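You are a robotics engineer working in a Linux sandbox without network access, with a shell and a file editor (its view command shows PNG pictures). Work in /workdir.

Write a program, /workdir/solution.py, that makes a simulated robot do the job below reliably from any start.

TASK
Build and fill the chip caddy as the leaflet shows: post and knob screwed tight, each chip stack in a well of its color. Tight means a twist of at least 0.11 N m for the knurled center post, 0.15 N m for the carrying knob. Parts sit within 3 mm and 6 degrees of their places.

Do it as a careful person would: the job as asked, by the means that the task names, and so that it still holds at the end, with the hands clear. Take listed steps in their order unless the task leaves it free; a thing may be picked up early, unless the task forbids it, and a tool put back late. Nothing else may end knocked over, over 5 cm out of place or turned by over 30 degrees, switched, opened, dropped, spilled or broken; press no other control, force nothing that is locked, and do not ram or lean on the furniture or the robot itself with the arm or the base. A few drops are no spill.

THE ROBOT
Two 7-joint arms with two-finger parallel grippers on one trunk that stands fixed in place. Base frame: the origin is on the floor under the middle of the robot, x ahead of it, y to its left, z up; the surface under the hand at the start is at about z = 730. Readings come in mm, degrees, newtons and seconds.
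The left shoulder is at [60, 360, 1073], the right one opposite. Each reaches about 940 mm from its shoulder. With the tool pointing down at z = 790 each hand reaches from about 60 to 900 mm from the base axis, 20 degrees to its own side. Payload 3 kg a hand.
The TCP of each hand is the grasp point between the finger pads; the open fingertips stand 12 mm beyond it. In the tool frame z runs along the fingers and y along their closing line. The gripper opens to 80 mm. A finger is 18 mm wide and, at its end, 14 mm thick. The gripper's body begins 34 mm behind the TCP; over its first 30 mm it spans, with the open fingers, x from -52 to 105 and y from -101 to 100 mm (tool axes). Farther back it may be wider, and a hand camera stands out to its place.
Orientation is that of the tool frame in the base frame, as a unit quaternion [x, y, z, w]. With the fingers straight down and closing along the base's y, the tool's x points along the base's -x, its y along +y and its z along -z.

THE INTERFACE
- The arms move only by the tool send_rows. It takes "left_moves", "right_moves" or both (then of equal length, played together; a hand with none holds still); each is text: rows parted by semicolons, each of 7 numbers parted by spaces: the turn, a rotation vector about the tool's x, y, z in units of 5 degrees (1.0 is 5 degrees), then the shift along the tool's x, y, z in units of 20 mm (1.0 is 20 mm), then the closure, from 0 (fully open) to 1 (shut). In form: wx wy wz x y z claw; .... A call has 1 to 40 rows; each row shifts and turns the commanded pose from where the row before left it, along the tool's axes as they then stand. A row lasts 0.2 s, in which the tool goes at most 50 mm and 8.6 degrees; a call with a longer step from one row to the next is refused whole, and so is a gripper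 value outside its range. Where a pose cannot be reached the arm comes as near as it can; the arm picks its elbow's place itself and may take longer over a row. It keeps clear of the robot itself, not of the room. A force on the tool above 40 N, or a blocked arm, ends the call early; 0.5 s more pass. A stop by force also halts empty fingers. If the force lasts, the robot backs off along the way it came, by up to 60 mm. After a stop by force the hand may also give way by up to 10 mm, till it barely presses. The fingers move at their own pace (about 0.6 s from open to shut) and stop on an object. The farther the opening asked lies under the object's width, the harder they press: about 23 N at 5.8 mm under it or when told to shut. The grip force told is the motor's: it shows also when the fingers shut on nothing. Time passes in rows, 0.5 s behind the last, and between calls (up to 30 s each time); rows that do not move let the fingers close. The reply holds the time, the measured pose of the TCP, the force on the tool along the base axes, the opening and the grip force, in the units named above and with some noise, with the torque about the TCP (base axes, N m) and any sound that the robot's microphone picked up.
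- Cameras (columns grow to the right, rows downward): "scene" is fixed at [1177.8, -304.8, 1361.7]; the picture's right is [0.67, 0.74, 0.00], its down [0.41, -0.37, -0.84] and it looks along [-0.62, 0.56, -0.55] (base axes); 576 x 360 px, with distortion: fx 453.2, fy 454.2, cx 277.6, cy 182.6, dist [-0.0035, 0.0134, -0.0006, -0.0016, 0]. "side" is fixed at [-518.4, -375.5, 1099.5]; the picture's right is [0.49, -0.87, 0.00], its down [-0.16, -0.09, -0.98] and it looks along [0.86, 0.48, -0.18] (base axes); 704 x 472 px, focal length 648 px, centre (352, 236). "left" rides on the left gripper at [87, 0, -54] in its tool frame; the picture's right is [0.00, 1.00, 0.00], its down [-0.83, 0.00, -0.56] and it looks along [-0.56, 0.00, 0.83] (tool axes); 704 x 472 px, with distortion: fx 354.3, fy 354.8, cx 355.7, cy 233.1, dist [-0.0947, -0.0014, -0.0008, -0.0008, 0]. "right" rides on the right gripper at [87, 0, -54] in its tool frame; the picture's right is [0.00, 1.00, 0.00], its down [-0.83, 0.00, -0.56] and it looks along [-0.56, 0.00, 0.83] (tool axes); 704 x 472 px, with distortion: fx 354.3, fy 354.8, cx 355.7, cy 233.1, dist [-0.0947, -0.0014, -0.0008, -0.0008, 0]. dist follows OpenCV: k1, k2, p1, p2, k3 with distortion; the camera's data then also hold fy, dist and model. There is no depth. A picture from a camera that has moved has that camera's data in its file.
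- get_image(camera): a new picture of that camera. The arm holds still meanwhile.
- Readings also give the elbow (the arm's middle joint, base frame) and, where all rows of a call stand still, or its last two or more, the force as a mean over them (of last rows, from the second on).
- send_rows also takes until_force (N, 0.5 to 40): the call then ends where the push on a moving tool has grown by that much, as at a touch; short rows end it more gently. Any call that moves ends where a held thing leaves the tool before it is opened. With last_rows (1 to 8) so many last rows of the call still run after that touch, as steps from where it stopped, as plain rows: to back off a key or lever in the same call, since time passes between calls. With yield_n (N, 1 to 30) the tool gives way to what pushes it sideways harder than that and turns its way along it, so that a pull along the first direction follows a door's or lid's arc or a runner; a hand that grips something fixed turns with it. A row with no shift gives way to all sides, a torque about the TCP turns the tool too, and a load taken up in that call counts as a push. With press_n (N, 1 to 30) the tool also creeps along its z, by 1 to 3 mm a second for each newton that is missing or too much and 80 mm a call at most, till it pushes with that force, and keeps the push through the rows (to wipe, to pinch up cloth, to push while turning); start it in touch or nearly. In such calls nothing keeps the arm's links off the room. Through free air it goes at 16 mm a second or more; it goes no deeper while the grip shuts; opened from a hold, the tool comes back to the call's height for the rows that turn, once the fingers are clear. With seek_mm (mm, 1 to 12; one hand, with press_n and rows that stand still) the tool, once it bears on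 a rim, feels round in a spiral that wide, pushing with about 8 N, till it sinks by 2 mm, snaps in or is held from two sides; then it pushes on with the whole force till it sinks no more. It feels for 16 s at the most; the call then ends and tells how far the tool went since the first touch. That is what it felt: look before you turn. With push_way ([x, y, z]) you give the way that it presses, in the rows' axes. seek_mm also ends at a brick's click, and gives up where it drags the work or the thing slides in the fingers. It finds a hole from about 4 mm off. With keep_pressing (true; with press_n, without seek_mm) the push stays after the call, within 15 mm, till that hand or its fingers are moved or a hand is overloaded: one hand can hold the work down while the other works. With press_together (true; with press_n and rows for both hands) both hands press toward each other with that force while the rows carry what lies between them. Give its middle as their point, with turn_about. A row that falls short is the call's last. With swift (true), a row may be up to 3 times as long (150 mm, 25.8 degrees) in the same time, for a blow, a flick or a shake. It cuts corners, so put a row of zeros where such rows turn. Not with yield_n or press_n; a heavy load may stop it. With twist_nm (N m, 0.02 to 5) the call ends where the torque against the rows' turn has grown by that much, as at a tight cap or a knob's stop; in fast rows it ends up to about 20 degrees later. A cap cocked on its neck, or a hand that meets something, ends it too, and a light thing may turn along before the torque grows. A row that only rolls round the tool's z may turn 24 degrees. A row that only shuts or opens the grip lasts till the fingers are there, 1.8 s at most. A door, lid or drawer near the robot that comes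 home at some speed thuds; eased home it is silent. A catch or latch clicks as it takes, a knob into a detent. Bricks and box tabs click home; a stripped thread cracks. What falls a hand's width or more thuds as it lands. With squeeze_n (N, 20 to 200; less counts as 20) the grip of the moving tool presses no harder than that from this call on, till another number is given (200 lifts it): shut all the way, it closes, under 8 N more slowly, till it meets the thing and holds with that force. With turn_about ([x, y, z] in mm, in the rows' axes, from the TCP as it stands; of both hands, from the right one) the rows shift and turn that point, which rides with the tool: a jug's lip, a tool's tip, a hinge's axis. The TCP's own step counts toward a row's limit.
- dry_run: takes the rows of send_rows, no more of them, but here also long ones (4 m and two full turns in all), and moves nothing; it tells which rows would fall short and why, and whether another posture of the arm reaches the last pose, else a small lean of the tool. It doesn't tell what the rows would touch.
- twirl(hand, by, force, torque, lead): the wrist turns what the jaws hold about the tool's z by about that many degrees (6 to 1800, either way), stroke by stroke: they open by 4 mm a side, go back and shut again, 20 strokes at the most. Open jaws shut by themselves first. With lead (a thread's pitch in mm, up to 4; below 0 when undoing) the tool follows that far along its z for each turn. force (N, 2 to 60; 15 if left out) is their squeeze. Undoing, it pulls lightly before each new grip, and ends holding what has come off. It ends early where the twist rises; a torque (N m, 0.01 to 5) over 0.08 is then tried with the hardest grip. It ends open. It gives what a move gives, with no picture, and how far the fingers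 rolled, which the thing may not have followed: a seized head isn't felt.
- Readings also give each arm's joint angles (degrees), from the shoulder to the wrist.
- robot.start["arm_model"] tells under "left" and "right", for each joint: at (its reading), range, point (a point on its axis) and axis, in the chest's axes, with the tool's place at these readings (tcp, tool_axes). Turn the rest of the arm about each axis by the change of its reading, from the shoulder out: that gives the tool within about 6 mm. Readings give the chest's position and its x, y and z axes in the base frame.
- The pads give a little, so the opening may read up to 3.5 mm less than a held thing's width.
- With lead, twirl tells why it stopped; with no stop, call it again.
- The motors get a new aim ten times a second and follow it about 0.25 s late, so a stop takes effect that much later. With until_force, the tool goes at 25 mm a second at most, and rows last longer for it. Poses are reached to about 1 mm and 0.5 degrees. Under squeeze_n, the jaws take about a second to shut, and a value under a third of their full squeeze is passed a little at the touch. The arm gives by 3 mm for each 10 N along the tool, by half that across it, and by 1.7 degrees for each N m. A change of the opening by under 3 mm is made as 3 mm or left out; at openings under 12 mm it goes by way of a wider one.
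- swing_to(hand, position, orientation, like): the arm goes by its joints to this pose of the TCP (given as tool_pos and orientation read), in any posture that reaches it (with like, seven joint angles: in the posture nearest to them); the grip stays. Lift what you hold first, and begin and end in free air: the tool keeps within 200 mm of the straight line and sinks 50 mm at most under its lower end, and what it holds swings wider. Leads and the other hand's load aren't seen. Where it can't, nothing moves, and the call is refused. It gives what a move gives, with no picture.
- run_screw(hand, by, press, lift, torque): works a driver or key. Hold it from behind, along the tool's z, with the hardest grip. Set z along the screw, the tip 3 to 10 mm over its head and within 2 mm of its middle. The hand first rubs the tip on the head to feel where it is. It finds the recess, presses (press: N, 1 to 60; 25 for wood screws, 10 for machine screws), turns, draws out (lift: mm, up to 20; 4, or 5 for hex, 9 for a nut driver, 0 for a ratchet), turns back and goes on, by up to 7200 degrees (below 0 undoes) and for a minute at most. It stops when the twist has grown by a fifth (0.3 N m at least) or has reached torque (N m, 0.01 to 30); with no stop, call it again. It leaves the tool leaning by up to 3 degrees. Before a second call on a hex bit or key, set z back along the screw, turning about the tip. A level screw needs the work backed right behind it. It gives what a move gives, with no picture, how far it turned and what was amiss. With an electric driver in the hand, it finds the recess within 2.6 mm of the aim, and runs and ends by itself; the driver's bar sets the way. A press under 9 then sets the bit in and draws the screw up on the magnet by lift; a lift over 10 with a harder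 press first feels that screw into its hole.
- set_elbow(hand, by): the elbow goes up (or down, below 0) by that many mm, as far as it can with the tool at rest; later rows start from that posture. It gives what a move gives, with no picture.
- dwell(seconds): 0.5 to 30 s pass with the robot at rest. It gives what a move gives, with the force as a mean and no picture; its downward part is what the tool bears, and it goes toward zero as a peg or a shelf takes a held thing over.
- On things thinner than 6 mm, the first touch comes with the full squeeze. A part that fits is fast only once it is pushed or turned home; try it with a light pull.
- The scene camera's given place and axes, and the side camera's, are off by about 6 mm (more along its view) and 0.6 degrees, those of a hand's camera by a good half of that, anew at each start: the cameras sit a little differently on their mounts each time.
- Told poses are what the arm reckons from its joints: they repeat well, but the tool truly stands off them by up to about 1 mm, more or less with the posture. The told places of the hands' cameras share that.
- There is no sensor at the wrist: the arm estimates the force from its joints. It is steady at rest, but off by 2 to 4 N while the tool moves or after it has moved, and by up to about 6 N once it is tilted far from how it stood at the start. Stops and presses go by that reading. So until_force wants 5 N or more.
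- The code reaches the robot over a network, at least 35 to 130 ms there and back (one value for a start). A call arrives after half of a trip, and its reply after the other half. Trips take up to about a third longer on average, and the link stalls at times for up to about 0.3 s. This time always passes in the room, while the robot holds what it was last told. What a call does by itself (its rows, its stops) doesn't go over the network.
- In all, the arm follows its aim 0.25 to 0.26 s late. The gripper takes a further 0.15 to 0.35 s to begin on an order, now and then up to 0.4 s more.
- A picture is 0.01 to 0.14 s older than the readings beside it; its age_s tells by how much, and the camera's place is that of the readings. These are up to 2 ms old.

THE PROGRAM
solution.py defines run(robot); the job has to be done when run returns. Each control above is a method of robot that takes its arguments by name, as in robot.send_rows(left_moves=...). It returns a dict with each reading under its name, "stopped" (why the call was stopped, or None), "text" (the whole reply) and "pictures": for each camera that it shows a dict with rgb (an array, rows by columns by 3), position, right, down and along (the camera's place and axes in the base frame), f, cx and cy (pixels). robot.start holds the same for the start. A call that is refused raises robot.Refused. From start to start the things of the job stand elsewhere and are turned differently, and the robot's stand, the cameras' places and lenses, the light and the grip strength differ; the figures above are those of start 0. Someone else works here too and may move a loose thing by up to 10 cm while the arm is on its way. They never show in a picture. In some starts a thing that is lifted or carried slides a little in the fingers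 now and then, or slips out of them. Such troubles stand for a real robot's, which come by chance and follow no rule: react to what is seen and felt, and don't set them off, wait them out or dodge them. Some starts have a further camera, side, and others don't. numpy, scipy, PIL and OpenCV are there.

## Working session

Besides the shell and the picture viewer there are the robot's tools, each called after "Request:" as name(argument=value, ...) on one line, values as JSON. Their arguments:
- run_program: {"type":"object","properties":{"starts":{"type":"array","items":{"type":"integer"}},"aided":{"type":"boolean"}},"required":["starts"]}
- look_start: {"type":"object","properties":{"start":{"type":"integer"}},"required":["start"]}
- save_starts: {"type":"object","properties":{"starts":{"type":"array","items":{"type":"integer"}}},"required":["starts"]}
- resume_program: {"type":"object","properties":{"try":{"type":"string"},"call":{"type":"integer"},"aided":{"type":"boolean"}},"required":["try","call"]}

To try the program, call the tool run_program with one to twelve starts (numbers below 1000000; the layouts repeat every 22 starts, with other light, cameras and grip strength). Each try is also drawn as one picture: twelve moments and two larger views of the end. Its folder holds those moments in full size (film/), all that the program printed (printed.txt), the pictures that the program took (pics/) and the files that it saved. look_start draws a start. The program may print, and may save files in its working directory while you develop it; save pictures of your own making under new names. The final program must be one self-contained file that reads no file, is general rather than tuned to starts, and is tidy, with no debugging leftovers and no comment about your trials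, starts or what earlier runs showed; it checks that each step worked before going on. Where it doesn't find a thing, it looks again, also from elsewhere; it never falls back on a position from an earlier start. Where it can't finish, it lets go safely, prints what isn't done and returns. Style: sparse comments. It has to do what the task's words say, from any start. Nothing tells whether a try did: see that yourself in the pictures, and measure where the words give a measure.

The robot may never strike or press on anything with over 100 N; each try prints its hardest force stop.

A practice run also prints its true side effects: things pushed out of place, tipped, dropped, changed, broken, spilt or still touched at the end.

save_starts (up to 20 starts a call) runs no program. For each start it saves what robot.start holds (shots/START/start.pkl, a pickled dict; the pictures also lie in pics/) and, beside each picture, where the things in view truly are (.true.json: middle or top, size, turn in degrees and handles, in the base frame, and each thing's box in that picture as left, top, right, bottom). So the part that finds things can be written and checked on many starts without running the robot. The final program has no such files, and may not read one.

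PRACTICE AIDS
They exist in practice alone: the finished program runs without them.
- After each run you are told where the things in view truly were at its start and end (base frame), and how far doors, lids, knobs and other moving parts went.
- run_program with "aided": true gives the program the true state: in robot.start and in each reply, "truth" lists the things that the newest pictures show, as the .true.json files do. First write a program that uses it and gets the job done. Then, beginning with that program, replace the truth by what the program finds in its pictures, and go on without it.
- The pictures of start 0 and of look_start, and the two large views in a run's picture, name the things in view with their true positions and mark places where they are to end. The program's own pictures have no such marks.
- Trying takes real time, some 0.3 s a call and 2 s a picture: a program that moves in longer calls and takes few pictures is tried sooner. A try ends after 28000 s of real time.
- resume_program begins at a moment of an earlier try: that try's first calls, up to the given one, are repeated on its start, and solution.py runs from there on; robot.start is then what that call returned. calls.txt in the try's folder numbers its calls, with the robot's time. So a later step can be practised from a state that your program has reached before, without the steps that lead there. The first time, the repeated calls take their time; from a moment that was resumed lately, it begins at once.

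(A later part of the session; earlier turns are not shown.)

```bash
cd /workdir; cat src/00_head.py src/10_shapes.py src/20_view.py
```

```text
"""Builds and fills the chip caddy: post, pillars, guide plate, decks, chip stacks, knob.

Lengths are in mm and angles in degrees; poses are 4x4 matrices in the robot's base frame.
"""
import itertools
from collections import namedtuple
from functools import cached_property, lru_cache, partial

import cv2
import numpy as np
from scipy.ndimage import gaussian_filter
from scipy.optimize import linear_sum_assignment
from scipy.spatial import cKDTree
from scipy.spatial.transform import Rotation

X, Y, UP = np.eye(3)
TABLE = np.array([[200.0, -300.0], [1040.0, 560.0]])  # corners of the area that is searched
TABLE_HEIGHT = 730.0


class Trouble(Exception):
    """A step did not work out as planned."""


class Refusal(Trouble):
    """The robot refused a call."""


# ---------------------------------------------------------------- geometry

def unit(v):
    v = np.asarray(v, float)
    return v / np.maximum(np.linalg.norm(v, axis=-1, keepdims=True), 1e-12)


def rotation(vector):
    return Rotation.from_rotvec(vector, degrees=True).as_matrix()


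def rotation_vector(R):
    return Rotation.from_matrix(R).as_rotvec(degrees=True)


def turn(axis, angle):
    return rotation(np.multiply.outer(angle, axis))


def pose(R=np.eye(3), p=(0, 0, 0)):
    R, p = np.asarray(R, float), np.asarray(p, float)
    T = np.zeros(np.broadcast_shapes(R.shape[:-2], p.shape[:-1]) + (4, 4))
    T[..., :3, :3], T[..., :3, 3], T[..., 3, 3] = R, p, 1
    return T


def inverse(T):
    R = np.swapaxes(T[..., :3, :3], -1, -2)
    return pose(R, -(R @ T[..., :3, 3:])[..., 0])


def carry(T, points):
    return points @ np.swapaxes(T[..., :3, :3], -1, -2) + T[..., None, :3, 3]


def moved(T, shift):
    return pose(T[..., :3, :3], T[..., :3, 3] + shift)


def apart(A, B):
    """The distance and the angle between two poses."""
    return np.array([np.linalg.norm(A[:3, 3] - B[:3, 3]), np.linalg.norm(rotation_vector(A[:3, :3].T @ B[:3, :3]))])


def angle(a, b):
    return np.degrees(np.arccos(np.clip(np.sum(unit(a) * unit(b), -1), -1, 1)))


def angle_about(axis, a, b):
    return np.degrees(np.arctan2(np.cross(a, b) @ axis, np.sum(a * b, -1) - (a @ axis) * (b @ axis)))


def along(z, x=None):
    """A rotation with the given z axis and its x axis near the given direction."""
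    z = unit(z)
    if x is None:
        x = np.where(np.abs(z[..., 2:]) > 0.8, X, UP)
    y = unit(np.cross(z, x))
    return np.stack([np.cross(y, z), y, np.broadcast_to(z, y.shape)], -1)


def between(A, B, share):
    swing = rotation_vector(A[:3, :3].T @ B[:3, :3])
    return pose(A[:3, :3] @ turn(swing, share), A[:3, 3] + np.multiply.outer(share, B[:3, 3] - A[:3, 3]))


def grid(*axes):
    return np.stack(np.meshgrid(*axes, indexing="ij"), -1).reshape(-1, len(axes)).astype(float)


def span(low, high, step):
    return np.linspace(low, high, int(np.ceil(abs(high - low) / step)) + 1)


def circle(count, phase=0.0):
    a = np.radians(phase + np.arange(count) * 360 / count)
    return np.stack([np.cos(a), np.sin(a), 0 * a], -1)


DOWN = np.diag([-1.0, 1.0, -1.0])
# ---------------------------------------------------------------- shapes of the parts

def rod(radius, low, high, at=(0, 0)):
    return [at[0], at[1], low, high, radius, 0]


def block(half_x, half_y, low, high, at=(0, 0)):
    return [at[0], at[1], low, high, half_x, half_y]


def crossings(solids, origin, rays):
    """Where rays enter and leave the side walls, and the end planes, of upright rods and blocks."""
    x, y, low, high, half_x, half_y = solids.T
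    dx, dy, dz = np.where(np.abs(rays) < 1e-9, 1e-9, rays).T[..., None]
    x, y = x - origin[0], y - origin[1]
    a, b = dx * dx + dy * dy, x * dx + y * dy
    root = np.sqrt(np.maximum(b * b - a * (x * x + y * y - half_x * half_x), 0))
    enter, leave = (b - root) / a, (b + root) / a
    if half_y.any():
        wide, deep = half_x / np.abs(dx), half_y / np.abs(dy)
        enter = np.where(half_y > 0, np.maximum(x / dx - wide, y / dy - deep), enter)
        leave = np.where(half_y > 0, np.minimum(x / dx + wide, y / dy + deep), leave)
    bottom, top = (low - origin[2]) / dz, (high - origin[2]) / dz
    return enter, leave, np.minimum(bottom, top), np.maximum(bottom, top)


def rims(solid, step):
    """Points on the sharp edges of a solid, with the edges' directions."""
    x, y, low, high, half_x, half_y = solid
    if not half_y:
        ring = circle(int(np.clip(6.3 * half_x / step, 16, 120)))
        return [np.c_[ring * half_x + (x, y, z), np.cross(UP, ring)] for z in (low, high)]
    half, lines = np.array([half_x, half_y, (high - low) / 2]), []
    for k, way in enumerate(np.eye(3)):
        points = grid(*[span(1.5 - h, h - 1.5, step) if i == k else (-h, h) for i, h in enumerate(half)])
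        lines.append(np.c_[points + (x, y, (low + high) / 2), np.tile(way, (len(points), 1))])
    return lines


def filling(solid, step):
    """Points all through a solid, its faces included."""
    x, y, low, high, half_x, half_y = solid
    if half_y:
        flat = grid(span(-half_x, half_x, step), span(-half_y, half_y, step), [0])
    else:
        flat = np.concatenate([r * circle(int(6.3 * r / step) + 1) for r in span(0, half_x, step)])
    return np.concatenate([flat + (x, y, z) for z in span(low, high, step)])


class Shape:
    """A union of upright rods and blocks, less some holes; z is the part's own axis."""

    def __init__(self, solids, holes=(), step=3.0):
        self.solids, self.holes, self.step = np.array(solids, float), np.array(holes, float), step
        self.edges = np.concatenate([edge for solid in (*solids, *holes) for edge in rims(solid, step)])
        self.low, self.high = self.solids[:, 2].min(), self.solids[:, 3].max()
        self.middle = UP * (self.low + self.high) / 2
        self.reversal = pose(turn(X, 180), 2 * self.middle)
        self.radius = np.hypot(*self.edges[:, :2].T).max()
        self.size = np.linalg.norm(self.edges[:, :3] - self.middle, axis=1).max()

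    @cached_property
    def body(self):
        """Points close together on and near the surface."""
        points = np.concatenate([filling(solid, 1.4) for solid in self.solids])
        return points[self.distance(points).min(1) > -1]

    def distance(self, points):
        """How far each point lies outside each solid; below zero within it."""
        x, y, low, high, half_x, half_y = self.solids.T
        x, y, z = np.abs(points[..., :1] - x), np.abs(points[..., 1:2] - y), points[..., 2:]
        aside = np.where(half_y > 0, np.maximum(x - half_x, y - half_y), np.hypot(x, y) - half_x)
        return np.maximum(aside, np.maximum(low - z, z - high))

    def hit(self, origin, rays):
        """How far along each ray the shape is met."""
        enter, leave, first, last = crossings(self.solids, origin, rays)
        enter = np.maximum(enter, first)
        reach = np.where((enter < np.minimum(leave, last)) & (enter > 0), enter, np.inf).min(1)
        if len(self.holes):
            enter, leave, first, last = crossings(self.holes, origin, rays)
            reach[((enter < first) & (last < leave) & (reach[:, None] > first - 1e-6)).any(1)] = np.inf
        return reach

    def outline(self, eye):
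        """Points of the silhouette as seen from the eye, and the directions that lead out of it."""
        edges = [self.edges]
        for x, y, low, high, radius, _ in self.solids[self.solids[:, 5] == 0]:
            toward = np.arctan2(eye[1] - y, eye[0] - x)
            aside = np.arccos(radius / max(np.hypot(eye[0] - x, eye[1] - y), radius))
            for a in (toward - aside, toward + aside):
                limb = grid([x + radius * np.cos(a)], [y + radius * np.sin(a)],
                            span(low + 0.7, high - 0.7, self.step * 0.7))
                edges.append(np.c_[limb, np.tile(UP, (len(limb), 1))])
        points, tangents = np.hsplit(np.concatenate(edges), 2)
        across = unit(np.cross(points - eye, tangents))
        ahead, behind = (np.isfinite(self.hit(eye, points - eye + side * across)) for side in (0.2, -0.2))
        return points[ahead != behind], np.where(behind[:, None], across, -across)[ahead != behind]


WELLS = list(zip(["white", "red", "green", "blue"] * 2, 78 * circle(8)))
SOCKETS = 95 * circle(4, 22.5)
POCKETS = 29.7 * circle(2, 90)
MAT, BASE_HEIGHT, WELL_DEPTH, POCKET_DEPTH, PEG, PILLAR_BODY = 9.0, 20.0, 8.4, 8.4, 8.0, 35.0

BASE = Shape([rod(108, -BASE_HEIGHT, 0), rod(3.7, 0, 13)],
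             [rod(20.4, -WELL_DEPTH, 0, at) for _, at in WELLS], step=4)
PLATE = Shape([rod(107.5, 0, 5), rod(11, 5, 24)],
              [rod(20.7, 0, 5, at) for _, at in WELLS] + [rod(4.5, 0, 5, at) for at in SOCKETS]
              + [block(30.5, 10.2, 0, 5, at) for at in POCKETS], step=5)
POST = Shape([rod(11.7, 0, 34.5), rod(3.8, 34.5, 69)], step=2)
PILLAR = Shape([rod(3.75, 0, PEG), rod(6.75, PEG, PEG + PILLAR_BODY), rod(3.75, PEG + PILLAR_BODY, 51)], step=1.6)
KNOB = Shape([rod(10.7, 0, 13), rod(7.5, 13, 41), rod(14, 42.5, 46), rod(18.7, 46, 61), rod(13, 61, 64)], step=2)
STACK = Shape([rod(19.5, 0, 83)])
DECK = Shape([block(29, 9, 0, 89)])

# Sections of a finger along the tool's z: z, half width, inner and outer face from the half opening.
FINGER = [(12, 9, 0, 14), (-5, 9, 0, 14), (-23, 11, 8, 25), (-36, 14, 4, 30)]


class Part:
    """A part of the caddy, where it was last seen; its seat is its pose on the base, once it is there."""

    def __init__(self, name, place, seat=None):
        self.name, self.place, self.seat = name, place, seat
        self.shape, self.materials = KINDS[name][:2]
        self.quality = 0.0

    @property
    def centre(self):
        return carry(self.place, self.shape.middle[None])[0]

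    @property
    def tilt(self):
        return angle(self.place[:3, 2], UP)

    @property
    def lowest(self):
        return carry(self.place, self.shape.edges[:, :3])[:, 2].min()

    @property
    def body(self):
        return carry(self.place, self.shape.body)

    @property
    def reversible(self):
        return self.shape in (PILLAR, STACK, DECK)

    def put_upright(self):
        """Names the lower end of a part whose ends are alike its foot."""
        if self.reversible and self.tilt > 140:
            self.place = self.place @ self.shape.reversal

    def offset(self, place):
        """How far the part's middle is from where it would be at this place, and by what angle it is turned."""
        own, other = self.place[:3, :3], place[:3, :3]
        swing = angle(own[:, 2], other[:, 2])
        if self.shape in (DECK, PLATE):
            swing = max(swing, 90 - abs(90 - angle(own[:, 0], other[:, 0])))
        return np.array([np.linalg.norm(self.centre - carry(place, self.shape.middle[None])[0]), swing])

    def distance(self, points):
        return self.shape.distance(carry(inverse(self.place), points)).min(-1)

    def overlaps(self, other):
        return np.mean(other.distance(self.body[::23]) < -1.5) > 0.08


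# Shape, the material of each of its solids, and how many there are.
KINDS = {"base": (BASE, ["wood", "brass"], 1), "plate": (PLATE, ["black"] * 2, 1),
         **{f"{colour} stack": (STACK, [colour], 2) for colour in ("red", "green", "blue", "white")},
         "deck": (DECK, ["purple"], 2), "knob": (KNOB, ["brass"] * 2 + ["wood"] * 3, 1),
         "post": (POST, ["brass"] * 2, 1), "pillar": (PILLAR, ["brass"] * 3, 4)}
# ---------------------------------------------------------------- pictures

def ramp(value, zero, one):
    return np.clip((value - zero) / (one - zero), 0, 1)


def disc(radius):
    x, y = np.ogrid[-int(radius):int(radius) + 1, -int(radius):int(radius) + 1]
    return (np.hypot(x, y) <= radius + 0.3).astype(np.uint8)


def camera_pose(picture):
    axes = np.array([picture["right"], picture["down"], picture["along"]]).T
    return pose(Rotation.from_matrix(axes).as_matrix(), picture["position"])


class View:
    """One picture of a hand camera, with the place it was taken from."""

    def __init__(self, picture, arm):
        self.arm, self.opening = arm, arm.opening
        self.rgb = np.ascontiguousarray(picture["rgb"], np.uint8)
        self.told = camera_pose(picture)
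        self.tool = self.told @ inverse(arm.camera)
        self.focal = np.array([picture["f"], picture.get("fy", picture["f"])])
        self.centre = np.array([picture["cx"], picture["cy"]])
        self.lens = np.array(picture.get("dist", np.zeros(5)), float)
        self.mask_fingers()

    @cached_property
    def smooth(self):
        return cv2.GaussianBlur(self.rgb.astype(np.float32), (0, 0), 0.6)

    @cached_property
    def materials(self):
        """For each material, how much each pixel looks like it, from 0 to 1."""
        light = np.log(self.smooth * (180 / self.arm.white).astype(np.float32) + 10)
        level, red, blue = light.mean(2), light[..., 0] - light[..., 1], light[..., 2] - light[..., 1]
        hue, strength = np.degrees(np.arctan2(blue, red)), np.hypot(red, blue)

        def tinted(middle, width, least):
            off = np.abs((hue - middle + 180) % 360 - 180)
            return ramp(off, 1.3 * width, 0.8 * width) * ramp(strength, 0.75 * least, 1.25 * least)

        def blur(image, size):
            return cv2.GaussianBlur(image, (0, 0), size)

        def closed(image, size):
            return cv2.morphologyEx(image, cv2.MORPH_CLOSE, disc(size))

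        def opened(image, size):
            return cv2.morphologyEx(image, cv2.MORPH_OPEN, disc(size))

        spotted = ramp(opened(closed(np.abs(blur(level, 0.5) - blur(level, 2)), 3), 5), 0.012, 0.03)
        neutral = ramp(np.hypot(blur(red, 1) + 0.03, blur(blue, 1) - 0.03), 0.17, 0.12)
        return {"brass": tinted(-74, 16, 0.44), "wood": tinted(-38, 17, 0.18) * ramp(level, 5.1, 4.8),
                "black": ramp(level, 4.85, 4.6) * ramp(strength, 0.2, 0.13),
                "purple": closed(opened(tinted(78, 18, 0.1), 1) * ramp(level, 4.3, 4.6), 5),
                "red": closed(tinted(0, 16, 0.18), 5) * closed(spotted, 12),
                "green": closed(tinted(-143, 22, 0.15), 5),
                "blue": closed(tinted(115, 15, 0.22), 5),
                "white": opened(closed(neutral * np.maximum(spotted * ramp(blur(level, 2), 4.5, 4.8),
                                                            ramp(level, 5.4, 5.55)), 2), 5),
                "mat": tinted(-69, 15, 0.13) * ramp(strength, 0.42, 0.34) * ramp(level, 4.3, 4.6),
                "table": tinted(155, 30, 0.055) * ramp(strength, 0.2, 0.16) * ramp(level, 4.3, 4.6)}

    def mask_fingers(self):
        """Marks the pixels that show the room."""
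        mask = np.zeros(self.rgb.shape[:2], np.float32)
        mask[5:-12, 5:-5] = 1
        for side in (1, -1):
            for upper, lower in zip(FINGER, FINGER[1:]):
                corners = [(x, side * (self.opening / 2 + y), z) for z, half, inner, outer in (upper, lower)
                           for x in (-half, half) for y in (inner, outer)]
                cv2.fillConvexPoly(mask, self.hull(carry(self.tool, np.array(corners))), 0)
        self.open = cv2.erode(mask, np.ones((7, 7)))

    @property
    def place(self):
        return self.told @ self.arm.mount

    @property
    def eye(self):
        return self.place[:3, 3]

    def project(self, points):
        place = self.place
        q = (points - place[:3, 3]) @ place[:3, :3]
        depth = np.maximum(q[..., 2], 1e-3)
        x, y = np.clip(q[..., 0] / depth, -1.5, 1.5), np.clip(q[..., 1] / depth, -1.0, 1.0)
        k1, k2, p1, p2, k3 = self.lens
        r = x * x + y * y
        bulge = 1 + r * (k1 + r * (k2 + r * k3)) + 2 * (p1 * y + p2 * x)
        return np.stack([x * bulge + p2 * r, y * bulge + p1 * r], -1) * self.focal + self.centre

    def hull(self, points):
        return cv2.convexHull(np.rint(self.project(points)).astype(np.int32))
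```

```bash
cd /workdir; cat src/25_fit.py src/30_linkage.py src/40_arm.py
```

```text
# ---------------------------------------------------------------- fitting shapes to pictures

def sample(image, pixels, outside=0):
    flat = np.reshape(pixels, (-1, 1, 2)) if np.ndim(pixels) != 3 else pixels
    found = cv2.remap(image, flat.astype(np.float32), None, cv2.INTER_LINEAR, borderValue=outside)
    return found.reshape(np.shape(pixels)[:-1] + image.shape[2:])


def likeness(colours, inside, outside):
    """For each colour, how much more it is found among the inside samples than the outside ones."""
    light = np.log(colours + 10)
    features = np.stack([light.mean(-1) * 5 - 11, (light[..., 0] - light[..., 1]) * 12 + 12,
                         (light[..., 2] - light[..., 1]) * 12 + 12])
    bins = np.ravel_multi_index(tuple(features.astype(int)), (18, 26, 26), mode="clip")
    ours, theirs = (gaussian_filter(np.bincount(bins[:, chosen].ravel(), minlength=18 * 26 * 26)
                                    .reshape(18, 26, 26) / chosen.sum(), 0.6).ravel()[bins]
                    for chosen in (inside, outside))
    return (ours + 0.01) / (ours + theirs + 0.02)


def unhidden(view, points, others, size):
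    """Which points of a part of this size the view shows, with the other parts in the way."""
    eye, seen = view.eye, sample(view.open, view.project(points)) > 0.99
    sight = unit(points.mean(0) - eye)
    for other in others:
        offset = other.centre - eye
        if np.linalg.norm(offset - (offset @ sight) * sight) < other.shape.size + size:
            back = inverse(other.place)
            seen &= other.shape.hit(carry(back, eye[None])[0], (points - eye) @ back[:3, :3].T) > 0.995
    return seen


def trace(view, shape, place, others, reach):
    """Finds the shape's border in a picture, within reach of where it is expected."""
    points, outward = shape.outline(carry(inverse(place), view.eye[None])[0])
    world = carry(place, points)
    pixels = view.project(world)
    seen = unhidden(view, world, others, shape.size)
    if seen.sum() < 12:
        return None
    points, pixels = points[seen], pixels[seen]
    normals = view.project(world[seen] + 0.2 * outward[seen] @ place[:3, :3].T) - pixels
    scale = np.median(np.linalg.norm(normals, axis=1)) / 0.2
    normals = unit(normals)

    step = max(reach * scale, 1.8) / 8
    offsets = np.arange(-16, 17) * step
    colours = sample(view.smooth, pixels[:, None] + normals[:, None] * offsets[:, None])
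    depth = min(16 * step, 1.5 * shape.radius * scale)
    total = np.cumsum(likeness(colours, (offsets < -2 * step) & (offsets >= -max(depth, 4 * step)),
                               offsets > 2 * step), 1)
    at = np.arange(8, 25)
    fall = (total[:, at - 1] - total[:, at - 8] - total[:, at + 7] + total[:, at]) / 7
    slope = np.linalg.norm(colours[:, at + 1] - colours[:, at - 1], axis=2)
    slope /= slope.max(1, keepdims=True) + 4 * step
    merit = (np.maximum(fall, 0) + 0.08) * slope * np.exp(-0.5 * ((at - 16) / 10) ** 2)
    best = np.arange(len(points)), merit.argmax(1)
    found = pixels + normals * offsets[at][best[1], None]
    return view, points, found, normals, np.clip(fall[best] * 2.5, 0, 1) * slope[best], scale


def fit(shape, start, views, spread, others=(), reaches=(4, 2.5, 1.5, 1, 1), axes=np.eye(3), arm=None):
    """Refines a shape's pose from its outline; tells the pose and what share of the outline agrees.

    The spread (three shifts, three turns, in the given axes) says how far the start may be off.
    With an arm given, the mount of its camera is refined too.
    """
    frame = pose(axes, carry(start, shape.middle[None])[0])
    mount = arm.mount if arm else None
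    spread = np.r_[0.3, spread, [4, 4, 4, 0.5, 0.5, 0.5] if arm else []]

    def arrange(x):
        if arm:
            arm.mount = mount @ pose(rotation(x[10:13]), x[7:10])
        return frame @ pose(rotation(x[4:7]), x[1:4]) @ inverse(frame) @ start

    def misses(x):
        place = arrange(x)
        return np.concatenate([np.sum((view.project(carry(place, points)) - found) * normals, 1) + x[0]
                               for view, points, found, normals, _, _ in traces])

    x = np.zeros(len(spread))
    for reach in reaches:
        place = arrange(x)
        traces = [t for t in (trace(view, shape, place, others, reach) for view in views) if t]
        if not traces:
            return arrange(x * 0), 0.0
        trust = np.concatenate([t[4] for t in traces])
        scale = np.concatenate([np.full(len(t[4]), t[5]) for t in traces])
        miss = misses(x)
        slopes = np.stack([(misses(x + 0.01 * nudge) - miss) / 0.01 for nudge in np.eye(len(x))], 1)
        change = np.zeros(len(x))
        for share in (1, 0.5, 0.25):
            blur = np.maximum(share * reach * scale, 0.6)
            weights = 0.5 * trust / (1 + ((miss + slopes @ change) / blur) ** 2)
            change = np.linalg.solve(slopes.T * weights @ slopes + np.diag(spread ** -2.0),
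                                     -slopes.T * weights @ miss - x / spread ** 2)
        x += change
    close = np.abs(misses(x)) < np.maximum(1.2, 0.6 * scale)
    return arrange(x), float(np.mean(trust * close))
# ---------------------------------------------------------------- arm kinematics

def two_turns(first, second, start, end):
    """Both pairs of turns about two crossed axes that bring start to end."""
    a, b = end @ first, start @ second
    rest = np.sum(start * start, -1) - a * a - b * b
    height = np.sqrt(np.where(rest > 0, rest, np.nan))
    middle = np.outer(a, first) + np.outer(b, second)
    for sign in (1, -1):
        via = middle + sign * np.outer(height, unit(np.cross(first, second)))
        yield angle_about(first, via, end), angle_about(second, start, via)


class Linkage:
    """Forward and inverse kinematics of one arm."""

    def __init__(self, model, chest):
        self.rest = np.array(model["at"])
        self.low, self.high = np.array(model["range"]).T
        self.point = carry(chest, np.array(model["point"]))
        self.axis = unit(np.array(model["axis"]) @ chest[:3, :3].T)
        self.home = chest @ pose(np.array(model["tool_axes"]).T, model["tcp"])
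        self.shoulder = self.point[0]

    def joint(self, k, change):
        cross = np.cross(np.eye(3), self.axis[k])
        rate = pose(cross, -cross @ self.point[k]) - pose(np.zeros((3, 3)))
        change = np.radians(np.nan_to_num(change))[:, None, None]
        return np.eye(4) + np.sin(change) * rate + (1 - np.cos(change)) * (rate @ rate)

    def forward(self, joints):
        """Tool poses, and points along the forearm and the wrist, from the elbow on."""
        T, places = np.eye(4), []
        for k in range(7):
            T = T @ self.joint(k, joints[:, k] - self.rest[k])
            if k in (3, 5):
                places.append(carry(T, self.point[k:k + 1])[:, 0])
        tool = T @ self.home
        elbow, wrist = places
        forearm = [elbow + share * (wrist - elbow) for share in (0, 0.4, 0.7, 0.85, 1)]
        return tool, np.stack(forearm + [tool[:, :3, 3] - back * tool[:, :3, 2] for back in (150, 210, 250)], 1)

    def postures(self, tools, step=6.0):
        """Joint angles in range that reach the tool poses, over steps of the last joint, and the pose of each."""
        turns = np.arange(self.low[6], self.high[6], step) - self.rest[6]
        M = (tools @ inverse(self.home))[:, None] @ self.joint(6, -turns)
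        shoulder, elbow, wrist = self.point[[0, 3, 5]]
        upper, fore = shoulder - elbow, wrist - elbow
        reach = np.linalg.norm(carry(M, wrist[None])[..., 0, :] - shoulder, axis=-1)
        cosine = (upper @ upper + fore @ fore - reach ** 2) / (2 * np.linalg.norm(upper) * np.linalg.norm(fore))
        which, column = np.nonzero(np.abs(cosine) < 1)
        last, M = turns[column], M[which, column]
        bend = angle_about(self.axis[3], fore, upper) - np.degrees(np.arccos(cosine[which, column]))
        start = carry(inverse(M), shoulder[None])[:, 0] - wrist
        end = carry(self.joint(3, -bend), shoulder[None])[:, 0] - wrist
        found = []
        for twist, nod in two_turns(self.axis[4], self.axis[5], start, end):
            R = (M @ self.joint(5, -nod) @ self.joint(4, -twist) @ self.joint(3, -bend))[:, :3, :3]
            spine = np.tile(self.axis[2], (len(R), 1))
            for pan, lift in two_turns(self.axis[0], self.axis[1], spine, R @ self.axis[2]):
                left = (self.joint(1, -lift) @ self.joint(0, -pan))[:, :3, :3] @ R
                roll = angle_about(self.axis[2], self.axis[3], left @ self.axis[3])
                found.append(np.stack([pan, lift, roll, bend, twist, nod, last], 1))
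        joints = self.low + (np.concatenate(found) + self.rest - self.low) % 360
        good = (joints <= self.high).all(1)
        return joints[good], np.tile(which, 4)[good]
# ---------------------------------------------------------------- arm control

class Arm:
    """One arm with its gripper and camera; the readings are shared by both arms."""

    def __init__(self, robot, side, readings):
        self.robot, self.side, self.readings = robot, side, readings
        chest = pose(np.array(readings["chest axes"]).T, readings["chest position"])
        self.linkage = Linkage(readings["arm_model"][side], chest)
        self.camera = inverse(self.pose) @ camera_pose(readings["pictures"][side])
        self.mount, self.white = np.eye(4), None
        self.claw, self.load, self.grasp = 0.0, None, None

    def reading(self, name):
        return self.readings[f"{self.side}_{name}"]

    @property
    def pose(self):
        return pose(Rotation.from_quat(self.reading("orientation")).as_matrix(), self.reading("tool_pos"))

    @property
    def joints(self):
        return np.array(self.reading("joint angles"))

    @property
    def opening(self):
        return self.reading("grip_width")

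    def postures(self, tools, room=None, near=None, step=4.0):
        """For each tool pose the best joint angles, and what they cost."""
        linkage = self.linkage
        joints, which = linkage.postures(tools, step)
        spare = np.minimum(joints - linkage.low, linkage.high - joints)
        margin = 7 if near is None else 2
        usable = (spare > margin).all(1) & (joints[:, 3] > 20 + margin) & (np.abs(joints[:, [0, 2]]) < 135).all(1)
        joints, which, spare = joints[usable], which[usable], spare[usable]
        links = linkage.forward(joints)[1]
        elbow = (links[:, 0] - linkage.shoulder) * (1, np.sign(linkage.shoulder[1]), 1)
        change = np.abs(joints - np.broadcast_to(self.joints if near is None else near, (len(tools), 7))[which]).max(1)
        cost = (np.sum(ramp(spare, 35, 7) ** 2, 1) * 1.5 + ramp(joints[:, 3], 68, 27) ** 3 * 6
                + ramp(joints[:, 5], 25, 0) + ramp(elbow[:, 2], 260, -60) * 2
                + ramp(elbow[:, 1], 40, 200) * 2 + ramp(elbow[:, 1], -160, -300) * 2
                + change / (300 if near is None else 12))
        if room:
            cost[room.gap(links, 44) < (62 if near is None else 52)] = np.inf
        order = np.lexsort((cost, which))
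        reached, first = np.unique(which[order], return_index=True)
        best, costs = np.zeros((len(tools), 7)), np.full(len(tools), np.inf)
        best[reached], costs[reached] = joints[order[first]], cost[order[first]]
        return best, costs

    def call(self, control, **arguments):
        try:
            reply = getattr(self.robot, control)(**arguments)
        except self.robot.Refused as reason:
            raise Refusal(f"{control} was refused: {reason}")
        self.readings.update(reply)
        if self.load:
            self.load.place = self.pose @ inverse(self.grasp)
            if self.opening < 3 or self.reading("grip_force") < 3:
                name, self.load = self.load.name, None
                raise Trouble(f"the {name} slipped out of the hand")
        return reply.get("stopped")

    def send(self, rows, **options):
        """Plays the rows; tells why they were stopped, if they were."""
        for first in range(0, len(rows), 40):
            text = ";".join(" ".join(f"{v:.5f}" for v in (*row, self.claw)) for row in rows[first:first + 40])
            stopped = self.call("send_rows", **{f"{self.side}_moves": text}, **options)
            if stopped:
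                return stopped
        return None

    def move(self, goal, step=30.0, gently=0.0, **options):
        """Goes straight to the goal, over the last so many mm in short rows."""
        start = self.pose
        distance, swing = apart(start, goal)
        slow = min(gently / max(distance, 1e-6), 1)
        shares = np.unique(np.r_[span(0, 1 - slow, 1 / max(distance / step, swing / 6, 1)),
                                 span(1 - slow, 1, 1 / max(distance / 1.6, swing / 6, 1))])
        path = between(start, goal, shares)
        steps = inverse(path[:-1]) @ path[1:]
        return self.send(np.c_[rotation_vector(steps[:, :3, :3]) / 5, steps[:, :3, 3] / 20], **options)

    def go(self, goal, within=4.0, step=30.0):
        """Goes through free air to the goal, and makes up for what the joints lag behind."""
        for _ in range(2):
            stopped = self.move(goal, step)
            if stopped or apart(self.pose, goal)[0] < within:
                break
        if stopped or np.any(apart(self.pose, goal) > (4, 3)):
            raise Trouble(f"the {self.side} hand did not get where it was sent")

    def feel(self, goal, enough, step=5.0, gently=12.0):
        """Goes toward the goal till it bears on something; tells whether it got within so many mm of it."""
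        short = np.inf
        for _ in range(4):
            self.move(goal, step, gently, until_force=6)
            before, short = short, apart(self.pose, goal)[0]
            if short < enough or before - short < 1:
                break
        return short < enough

    def hold(self, rows=1, **options):
        return self.send(np.zeros((rows, 6)), **options)

    def open_to(self, width, **options):
        self.claw, self.load = float(np.clip(1 - width / 80, 0, 1)), None
        if abs(self.opening - width) > 1:
            self.hold(**options)

    def roll(self, by, step, spare=35, **options):
        """Turns about the tool's axis, as far as that keeps the wrist so many degrees from its end."""
        linkage = self.linkage
        end = linkage.high if by * linkage.axis[6] @ linkage.home[:3, 2] > 0 else linkage.low
        size = np.clip(abs(end[6] - self.joints[6]) - spare, 0, abs(by))
        count = int(size / step) + 1
        return self.send(np.tile((0, 0, np.sign(by) * size / count / 5, 0, 0, 0), (count, 1)), **options)

    def screw(self, tool, least):
        """Turns what stands between the fingers, stroke by stroke, till it bears a twist; tells that twist."""
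        width = self.opening
        for _ in range(12):
            self.go(tool, within=1)
            self.roll(-250, 23)
            # A light grip slips before the thread comes to harm; the push keeps the base from turning along.
            self.open_to(0, squeeze_n=22)
            seated = self.roll(240, 15.1, press_n=8, twist_nm=0.15)
            if seated:
                self.roll(20, 2.1, 12, press_n=10)
            tool, twist = moved(self.pose, 0.4 * UP), self.reading("torque")[2]
            self.open_to(width, squeeze_n=200)
            twist -= self.reading("torque")[2]
            self.send(np.array([(0, 0, 0, 0, 0, -3.2 / 20)]))
            if seated and twist > least:
                return twist
        return 0.0

    def swing(self, goal, joints):
        """Goes by the joints; tells whether the robot found a way."""
        try:
            stopped = self.call("swing_to", hand=self.side, position=goal[:3, 3].tolist(), like=joints.tolist(),
                                orientation=Rotation.from_matrix(goal[:3, :3]).as_quat().tolist())
        except Refusal:
            return False
        if stopped:
            raise Trouble(f"the {self.side} arm was stopped on its way")
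        return True

    def picture(self):
        self.call("get_image", camera=self.side)
        return View(self.readings["pictures"][self.side], self)

    def aimed(self, eye, target, heading):
        """The tool pose that puts the camera at the eye, with the fingers toward the heading."""
        R = along(np.subtract(target, eye), np.cross(heading, np.subtract(target, eye)))
        return pose(R, eye) @ inverse(self.camera)
```

```bash
cd /workdir; cat src/50_find.py src/55_relief.py src/60_plan.py src/62_route.py
```

```text
# ---------------------------------------------------------------- finding the parts

def plane(xs, ys, z):
    return grid(xs, ys, [z]).reshape(len(xs), len(ys), 3)


def share_of(views, points, materials, known=()):
    """In what share of the views each point looks like each material, where no known part may hide it."""
    total = np.zeros((len(materials),) + points.shape[:-1], np.float32)
    count = total + 0.4
    for view in views:
        pixels = view.project(points).astype(np.float32)
        free = view.open.copy()
        for part in known:
            cv2.fillConvexPoly(free, view.hull(carry(part.place, part.shape.edges[:, :3])), 0)
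        for k, material in enumerate(materials):
            shown = view.materials[material] * view.open
            total[k] += sample(shown, pixels)
            count[k] += sample(np.maximum(shown, free), pixels)
    return total / count, count


def spot_base(views, z):
    """A rough pose of the base, from the ring of colours in its wells."""
    xs, ys = (np.arange(*ends, 3.0) for ends in TABLE.T)
    total, count = 0, 0.3
    for view in views:
        pixels = view.project(plane(xs, ys, z - 4))
        light, seen = np.log(sample(view.smooth, pixels) + 10), sample(view.open, pixels)[..., None]
        total, count = total + seen * (light - light.mean(-1, keepdims=True)), count + seen
    tints = dict(zip(("red", "green", "blue"), cv2.split(cv2.blur(total / count, (8, 8)))))
    best = (-np.inf, None)
    for R in turn(UP, np.arange(-90, 90, 4.0)):
        shown = [np.roll(tints[colour], -np.rint(R @ at / 3).astype(int)[:2], (0, 1))
                 for colour, at in WELLS if colour != "white"]
        merit = np.minimum(shown, 0.45).mean(0) + np.min(shown, 0)
        i, j = np.unravel_index(merit.argmax(), merit.shape)
        if merit[i, j] > best[0]:
            best = merit[i, j], pose(R, (xs[i], ys[j], z))
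    return best[1]


def spot_plate(views, z):
    """A rough pose of the guide plate, from its black face and the holes in it."""
    xs, ys = (np.arange(*ends, 3.0) for ends in TABLE.T)
    black = share_of(views, plane(xs, ys, z + 4), ["black"])[0][0]
    near = grid(np.arange(-120, 121, 3), np.arange(-120, 121, 3), [2])
    best = (-np.inf, None)
    for R in turn(UP, np.arange(-90, 90, 3.0)):
        solid = np.isfinite(PLATE.hit(1e5 * UP, near @ R - 1e5 * UP))
        rest = ~solid & (np.hypot(*near[:, :2].T) < 120)
        merit = cv2.filter2D(black, -1, (solid / solid.sum() - rest / rest.sum()).reshape(81, 81))
        i, j = np.unravel_index(merit.argmax(), merit.shape)
        if merit[i, j] > best[0]:
            best = merit[i, j], pose(R, (xs[i], ys[j], z))
    return best[1]


def white_of(views, base):
    """The colour that a camera gives to the base's white wells."""
    floors = [at + 7 * circle(8) - WELL_DEPTH * UP for colour, at in WELLS if colour == "white"]
    pixels = [view.project(carry(base, np.concatenate(floors))) for view in views]
    return np.median(np.concatenate([sample(view.smooth, p)[sample(view.open, p) > 0.99]
                                     for view, p in zip(views, pixels)]), 0)


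def colouring(part, views, others):
    """What share of the part's place shows the part's materials."""
    shown, others = [], [other for other in others if other is not part]
    for solid, material in zip(part.shape.solids, part.materials):
        core = solid - np.r_[0, 0, -1, 1, 1.5, 1.5 * (solid[5] > 0)]
        points = carry(part.place, filling(core, 2 * part.shape.step))
        for view in views:
            seen = unhidden(view, points, others, part.shape.size)
            shown.append(sample(view.materials[material], view.project(points))[seen])
    return np.concatenate(shown).sum() / (sum(map(len, shown)) + 20)


def is_shown(part, views, others):
    """Whether the part's last fit is borne out, by its outline alone or with its colours."""
    return part.quality > 0.72 or part.quality > 0.42 and part.quality * colouring(part, views, others) > 0.2


def sightings(part, views, others):
    """What share of the part each view shows."""
    points, others = carry(part.place, part.shape.edges[::5, :3]), [other for other in others if other is not part]
    return np.array([unhidden(view, points, others, part.shape.size).mean() for view in views])


def refine(part, views, others, ground, doubt):
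    """Fits a resting part anew to the nearest views that show it."""
    others = [other for other in others if other is not part]
    worth = sightings(part, views, others) / [np.linalg.norm(view.eye - part.centre) for view in views]
    views = [views[k] for k in np.argsort(worth)[::-1][:10] if worth[k] > 0]
    swing = doubt * 60 / part.shape.size
    reaches = [r for r in (9, 6, 4, 4, 2.5, 2.5) if r <= 1.5 * doubt] + [1.5, 1, 1]
    part.place, part.quality = fit(part.shape, part.place, views, [doubt] * 3 + [swing] * 3, others, reaches)

    # What stands is plumb and has its foot on the mat or the table; a frame may hide a deck's foot.
    part.put_upright()
    level = ground + MAT * (part.lowest > ground + MAT / 2)
    if part.tilt < 4 and abs(part.place[2, 3] - level) < (12 if part.name == "deck" else 3):
        plumb = pose(along(UP, part.place[:3, 0]), (*part.centre[:2], level))
        part.place, part.quality = fit(part.shape, plumb, views, [doubt, doubt, 0.05, 0.01, 0.01, swing], others,
                                       (2.5, 1.5, 1))
    elif -3 < part.lowest - level < 1.5:
        if abs(part.tilt - 90) < 2.5 and part.shape is not KNOB:
            R = along(part.place[:3, 2] * (1, 1, 0), part.place[:3, 0])
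            part.place = pose(R, part.centre - R @ part.shape.middle)
        part.place = moved(part.place, (level - part.lowest) * UP)


class Finder:
    """Looks for small parts in a box of space, by the materials that the views agree on."""

    CELL = 3.5

    def __init__(self, views, box, ground, known, names):
        self.views, self.ground, self.known = views, ground, known
        axes = [np.arange(*ends, self.CELL) for ends in (*box.T, (ground - 4, ground + 118))]
        self.points = grid(*axes).reshape(*map(len, axes), 3).astype(np.float32)
        self.materials = sorted({material for name in names for material in KINDS[name][1]})
        tall = [part for part in known if part.shape.size < 100]
        shares = share_of(views, self.points.reshape(len(axes[0]), -1, 3), self.materials, tall)[0]
        self.votes = shares.reshape(-1, *self.points.shape[:3]) ** 2
        self.random = np.random.default_rng(len(views) + len(known))
        for part in known:
            self.clear(part)

    def cells(self, points):
        index = np.rint((points - self.points[0, 0, 0]) / self.CELL).astype(int)
        return tuple(np.moveaxis(np.clip(index, 0, np.array(self.points.shape[:3]) - 1), -1, 0))

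    def clear(self, part):
        box = tuple(slice(a, b + 1) for a, b in self.cells(part.centre + np.outer((-1, 1), [part.shape.size + 8] * 3)))
        points = self.points[box]
        self.votes[(slice(None), *box)] *= part.distance(points.reshape(-1, 3)).reshape(points.shape[:3]) > 2.5

    def seeds(self, name, count):
        shape, materials, _ = KINDS[name]
        field = gaussian_filter(self.votes[self.materials.index(materials[0])], shape.solids[0, 4] / 2 / self.CELL)
        field = field[:, :, self.points[0, 0, :, 2] < self.ground + 30 + shape.high / 2].max(2)
        for _ in range(count):
            i, j = np.unravel_index(field.argmax(), field.shape)
            if field[i, j] < 0.06:
                return
            yield self.points[i, j, 0]
            cv2.circle(field, (int(j), int(i)), int((shape.radius + 10) / self.CELL), 0, -1)

    def guess(self, name, seed):
        """The resting pose near the seed that best fills the votes and leaves few around it."""
        shape, materials, _ = KINDS[name]
        random = self.random
        probes = random.uniform(-1, 1, (6000, 3)) * (np.array([shape.radius, shape.radius, shape.high / 2]) + 8)
        gaps = shape.distance(probes + shape.middle)
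        inner, outer = np.flatnonzero(gaps.min(1) < -1.5)[:70], np.flatnonzero(np.abs(gaps.min(1) - 6) < 2)[:70]
        chosen = np.r_[inner, outer]
        layers = np.array([self.materials.index(m) for m in materials])[gaps[chosen].argmin(1)]
        weights = np.r_[np.full(len(inner), 1 / len(inner)), np.full(len(outer), -0.8 / len(outer))]
        corners = shape.edges[::4, :3] - shape.middle

        # Heading, tilt, x, y, and how far above the table the part's lowest point is.
        count = 900
        trials = np.c_[random.uniform(0, 360, count), random.choice([0, 0, 0, 20, 45, 70, 90, 90, 90, 100], count),
                       seed[:2] + random.normal(0, shape.size / 3.5, (count, 2)),
                       random.choice([0, MAT, MAT, MAT + 5, MAT + BASE_HEIGHT], count)]
        for scatter in (1, 0.7, 0.5, 0.35, 0.25, 0):
            R = turn(UP, trials[:, 0]) @ turn(X, trials[:, 1])
            centres = np.c_[trials[:, 2:4], self.ground + np.clip(trials[:, 4], 0, 36) - (R[:, 2] @ corners.T).min(1)]
            merit = self.votes[(layers, *self.cells(carry(pose(R, centres), probes[chosen])))] @ weights
            merit -= 0.004 * np.maximum(trials[:, 4] - MAT, 0)
            order = np.argsort(-merit)[:30]
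            trials = np.repeat(trials[order], 12, 0)
            trials += scatter * random.normal(0, (14, 10, 5, 5, 3), trials.shape) * (random.random(trials.shape) < 0.6)
        best = order[0]
        return merit[best], pose(R[best], centres[best] - R[best] @ shape.middle)

    def find(self, name, count, least):
        """Adds the best few parts of this name to the known ones, if their outlines agree well enough."""
        guesses = sorted((self.guess(name, seed) for seed in self.seeds(name, 3 * count + 8)), key=lambda g: -g[0])
        tried, fitted = [], []
        for merit, place in guesses:
            part = Part(name, place)
            if merit < 0.08 or len(fitted) >= count and len(tried) >= count + 2:
                break
            if any(np.linalg.norm(part.centre - c) < 6 for c in tried) or any(part.overlaps(f[1]) for f in fitted):
                continue
            tried.append(part.centre)
            refine(part, self.views, self.known, self.ground, 4)
            if 0.3 < part.quality < 0.6:
                refine(part, self.views, self.known, self.ground, 4)
            merit = (part.quality * colouring(part, self.views, self.known)
                     * ramp(sightings(part, self.views, self.known).sum(), 1, 3))
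            if part.quality > least and merit > 0.5 * least and part.lowest > self.ground - 5:
                fitted.append((merit, part))
        for _, part in sorted(fitted, key=lambda f: -f[0]):
            if count and not any(part.overlaps(other) for other in self.known):
                self.known.append(part)
                self.clear(part)
                count -= 1
# ---------------------------------------------------------------- what is in the way

SHEET_HEIGHT = 275


def stereo_points(views, ground):
    """Points of the room on which the pictures of neighbouring views agree, with the view they come from."""
    lens = np.array([[88.0, 0, 96], [0, 88, 62], [0, 0, 1]])
    finer = np.diag([3, 3, 1]) @ lens
    images = []
    for view in views:
        rays = np.c_[grid(range(372), range(576))[:, ::-1], np.ones(372 * 576)] @ np.linalg.inv(finer).T
        light = np.log(view.smooth.mean(2) + 8)
        detail = (cv2.GaussianBlur(light, (0, 0), 1.1) - cv2.GaussianBlur(light, (0, 0), 5)) * view.open
        images.append(sample(detail, view.project(carry(view.place, 100 * rays).reshape(372, 576, 3))))
    pixels = np.c_[grid(range(124), range(192))[:, ::-1], np.ones(124 * 192)]
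    points = []
    for k, view in enumerate(views):
        own = images[k][::3, ::3]
        power = cv2.blur(own * own, (5, 5)) + 2e-5
        to_rays = view.place[:3, :3] @ np.linalg.inv(lens)
        drops = -1 / np.linspace(1 / (view.eye[2] - ground + 15), 1 / 90, 230)
        nearest = np.argsort([np.linalg.norm(other.eye - view.eye) for other in views])[1:4]
        scores = np.zeros((len(nearest), len(drops), *own.shape), np.float32)
        for score, j in zip(scores, nearest):
            for i, drop in enumerate(drops):
                warp = finer @ views[j].place[:3, :3].T @ (np.eye(3) + np.outer(view.eye - views[j].eye, UP) / drop)
                other = cv2.warpPerspective(images[j], warp @ to_rays, own.shape[::-1],
                                            flags=cv2.INTER_LINEAR | cv2.WARP_INVERSE_MAP)
                score[i] = cv2.blur(own * other, (5, 5)) / np.sqrt(power * (cv2.blur(other * other, (5, 5)) + 2e-5))
        agreed = (scores.sum(0) - scores.min(0)) / 2
        rays = pixels @ to_rays.T
        found = view.eye + rays * (drops[agreed.argmax(0).ravel()] / np.minimum(rays[:, 2], -0.01))[:, None]
        points.append(found[agreed.max(0).ravel() > 0.72])
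    return points


class Terrain:
    """Height maps of the ground and of the things on it that are no parts of the caddy."""

    CELL = 2.0
    CORNER = np.array([0.0, -700.0])
    SIZE = (620, 750)

    def __init__(self, views, ground, parts):
        self.xs, self.ys = (corner + self.CELL * np.arange(size) for corner, size in zip(self.CORNER, self.SIZE))
        (mat,), (mat_views,) = share_of(views, plane(self.xs, self.ys, ground + MAT), ["mat"], parts)
        (table,), (table_views,) = share_of(views, plane(self.xs, self.ys, ground), ["table"], parts)
        patches = cv2.morphologyEx(((mat > 0.5) & (mat_views > 2.5)).astype(np.uint8), cv2.MORPH_OPEN, disc(2))
        patches = cv2.morphologyEx(patches, cv2.MORPH_CLOSE, disc(6))
        largest = max(cv2.findContours(patches, cv2.RETR_EXTERNAL, cv2.CHAIN_APPROX_NONE)[0], key=cv2.contourArea)
        corners = np.rint(cv2.boxPoints(cv2.minAreaRect(largest))).astype(np.int32)
        on_mat = cv2.fillConvexPoly(np.zeros(self.SIZE, np.uint8), corners, 1)
        self.level = (ground + MAT * on_mat).astype(np.float32)

        # Low things show as ground that is not bare; what the parts hide counts as bare.
        bare, seen = np.where(on_mat, mat, table), np.where(on_mat, mat_views, table_views)
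        rim = cv2.morphologyEx(on_mat, cv2.MORPH_GRADIENT, disc(2)) > 0
        self.litter = (ramp(bare + 0.9 / seen, 0.6, 0.3) * ~rim).astype(np.float32)
        unfit = (self.litter > 0.5) | rim | ((on_mat == 0) & (table < 0.4))
        self.firm = cv2.morphologyEx((on_mat | (table > 0.4)).astype(np.uint8), cv2.MORPH_CLOSE, disc(12)) > 0
        self.room = cv2.distanceTransform((~unfit).astype(np.uint8), cv2.DIST_L2, 5) * self.CELL
        self.fixed = np.maximum(self.level, self.tall_things(views, ground, parts))

        # Beyond the table's far side there may be a wall.
        far_side = np.percentile(np.nonzero((table > 0.5) & (table_views > 1.5))[1], 99.9)
        self.fixed[self.xs > TABLE[0, 0], int(far_side):] = ground + 450

    def cells(self, points):
        index = np.clip(np.rint((points[..., :2] - self.CORNER) / self.CELL), 0, np.array(self.SIZE) - 1).astype(int)
        return index[..., 0], index[..., 1]

    def stamp(self, heights, points):
        np.maximum.at(heights, self.cells(points), points[:, 2])

    def tall_things(self, views, ground, parts):
        clouds = stereo_points([view for view in views if view.eye[2] > ground + 330], ground)
        clouds = [cloud[cloud[:, 2] > ground + MAT + 12] for cloud in clouds]
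        points = np.concatenate(clouds)
        backing = sum(cKDTree(cloud).query(points, distance_upper_bound=5)[0] < 5 for cloud in clouds)
        points = points[backing >= 3]
        points = points[np.min([part.distance(points) for part in parts], 0) > 18]
        heights = np.zeros(self.SIZE, np.float32)
        self.stamp(heights, points)
        _, labels, sizes, _ = cv2.connectedComponentsWithStats(cv2.dilate((heights > 0).astype(np.uint8), disc(4)))
        heights *= sizes[labels, cv2.CC_STAT_AREA] > 600

        # A sloping sheet, such as the leaflet, goes on down to the table and up beyond what was seen.
        floor = plane(self.xs, self.ys, 1)
        for label in np.flatnonzero(sizes[1:, cv2.CC_STAT_AREA] > 600) + 1:
            own = points[labels[self.cells(points)] == label]
            terms, near = np.c_[own[:, :2], np.ones(len(own))], np.ones(len(own), bool)
            for limit in (40, 20, 12, 8, 6):
                slope = np.linalg.lstsq(terms[near], own[near, 2], rcond=None)[0]
                near = np.abs(terms @ slope - own[:, 2]) < limit
            if near.mean() > 0.5 and 0.7 < np.hypot(*slope[:2]) < 4:
                across = unit(np.cross(UP, slope))
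                low, high = np.percentile(own[near] @ across, (0.2, 99.8))
                sheet = np.minimum(floor @ slope + 2, ground + SHEET_HEIGHT)
                heights = np.maximum(heights, sheet * (np.abs(floor @ across - (low + high) / 2) < (high - low) / 2 + 12))
        return cv2.morphologyEx(heights.astype(np.float32), cv2.MORPH_CLOSE, disc(8))
# ---------------------------------------------------------------- room for the hand

def shell(low, high, step):
    """Points on the faces of a box."""
    points = grid(*[span(a, b, step) for a, b in zip(low, high)])
    return points[((points == low) | (points == high)).any(1)]


# The gripper's body, the box on its back, the camera's bracket and the camera, in the tool frame.
HAND = np.concatenate([shell((-32, -101, -100), (32, 101, -34), 10), shell((-52, -18, -78), (-32, 18, -40), 9),
                       shell((32, -16, -78), (84, 16, -56), 9),
                       carry(pose(turn(Y, -34), (86, 0, -60)), shell((-13, -17, -13), (13, 17, 13), 8))])
HAND = np.concatenate([HAND[(HAND[:, 2] > -80) | (np.abs(HAND[:, 0]) == 32)], grid(span(-32, 32, 4), [0], [-34])])


@lru_cache
def finger_points(opening):
    sections = np.array(FINGER[::-1], float)
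    points = []
    for z in span(*sections[[0, -1], 0], 4):
        half, inner, outer = (np.interp(z, sections[:, 0], column) for column in sections.T[1:])
        ring = grid(span(-half, half, 4.5), span(inner, outer, 4.7) + opening / 2, [z])
        points.append(ring[(np.abs(ring[:, 0]) == half) | np.isin(ring[:, 1], ring[[0, -1], 1]) | (z == FINGER[0][0])])
    return np.concatenate([np.concatenate(points) * (1, side, 1) for side in (1, -1)])


class Room:
    """The terrain with parts on it. Hands and parts come and go straight up and down."""

    def __init__(self, terrain, parts):
        self.terrain = terrain
        heights = terrain.fixed.copy()
        for part in parts:
            terrain.stamp(heights, part.body)
        self.widened = {margin: cv2.dilate(heights, disc(margin / terrain.CELL)) for margin in (2, 6, 10, 16)}
        self.widened[44] = cv2.dilate(heights, np.ones((45, 45)))

    def gap(self, points, margin):
        """How far the lowest of each set of points is above what lies within the margin of them."""
        return np.min(points[..., 2] - self.widened[margin][self.terrain.cells(points)], -1)

    def crowding(self, tools, opening, own):
        """The cost of how little room the hand has at each pose, beside a part of the given heights."""
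        terrain, fingers = self.terrain, finger_points(opening)
        points = carry(tools.astype(np.float32), np.concatenate([fingers, HAND]).astype(np.float32))
        cells, z = np.ravel_multi_index(terrain.cells(points), terrain.SIZE), points[..., 2]
        finger, hand = ({margin: np.min(z[:, which] - self.widened[margin].take(cells[:, which]), 1) for margin in margins}
                        for which, margins in ((np.s_[:len(fingers)], (2, 6, 10)), (np.s_[len(fingers):], (6, 10, 16))))
        cost = (2 * (finger[6] < 0) + 0.6 * (finger[10] < 0) + 1.5 * (hand[10] < 8) + 0.4 * (hand[16] < 14)
                + 4 * np.max(terrain.litter.take(cells) * (z < terrain.level.take(cells) + 13), 1))
        return np.where((finger[2] < 0) | (hand[6] < 4) | (np.min(z - own.take(cells), 1) < 1.5), np.inf, cost)
# ---------------------------------------------------------------- ways through the air

Stop = namedtuple("Stop", "tool joints")


class Router:
    """Finds stops between which the arm's joints can go straight; each attempt tries other ones."""

    def __init__(self, arm, room, ground, attempt):
        self.arm, self.room, self.ground, self.attempt = arm, room, ground, attempt
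        self.points = np.concatenate([HAND[::2], finger_points(round(arm.opening))[::3]])
        if arm.load:
            self.points = np.concatenate([self.points, carry(inverse(arm.grasp), arm.load.shape.edges[::3, :3])])

    def is_clear(self, start, end):
        count = int(np.abs(end.joints - start.joints).max() / 1.5) + 2
        tools, links = self.arm.linkage.forward(np.linspace(start.joints, end.joints, count))
        path = tools[:, :3, 3]
        stray = np.linalg.norm(np.cross(path - path[0], unit(path[-1] - path[0] + 0.01)), axis=1).max()
        return (stray < 160 and path[:, 2].min() > min(path[[0, -1], 2]) - 35 and self.room.gap(links, 44).min() > 62
                and self.room.gap(carry(tools, self.points), 16).min() > 22 - 4 * self.attempt)

    def above(self, tool, joints):
        """Stops at and straight above a pose that keep near this posture, the lowest first."""
        stops = []
        for z in np.unique(np.maximum(self.ground + np.array([0, 125, 150, 180, 220, 270, 330]), tool[2, 3])):
            raised = moved(tool, (z - tool[2, 3]) * UP)
            (found,), (cost,) = self.arm.postures(raised[None], self.room, joints, 2)
            if not np.isfinite(cost) or np.abs(found - joints).max() > 60:
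                break
            joints = found
            stops.append(Stop(raised, joints))
        high = [stop for stop in stops if stop.tool[2, 3] > self.ground + 124 + 50 * self.attempt]
        return high or stops[-1:] or [Stop(tool, joints)]

    def waypoints(self, stop):
        """A few stops in open air that have a clear way to this one, the nearest first."""
        random = np.random.default_rng(self.attempt)
        places = random.uniform((330, 0, self.ground + 200), (640, 1.1, self.ground + 420), (120, 3))
        tools = pose(turn(UP, random.uniform(0, 360, 120)) @ DOWN, places * (1, self.arm.linkage.shoulder[1], 1))
        joints, cost = self.arm.postures(tools, self.room, stop.joints, 8)
        stops = (Stop(tools[k], joints[k]) for k in np.argsort(cost) if np.isfinite(cost[k]))
        return list(itertools.islice((other for other in stops if self.is_clear(stop, other)), 8))

    def route(self, goal, joints):
        starts, ends = self.above(self.arm.pose, self.arm.joints), self.above(goal, joints)
        for k in range(max(len(starts), len(ends))):
            start, end = starts[min(k, len(starts) - 1)], ends[min(k, len(ends) - 1)]
            if self.attempt < 2 and self.is_clear(start, end):
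                return [start, end]
        firsts, lasts = self.waypoints(start), self.waypoints(end)
        routes = ([[start, stop, end] for stop in firsts + lasts]
                  + [[start, first, last, end] for first in firsts for last in lasts])
        routes.sort(key=lambda route: sum(np.abs(a.joints - b.joints).max() + 20 for a, b in zip(route, route[1:])))
        return next((route for route in routes if all(map(self.is_clear, route, route[1:]))), None)
```

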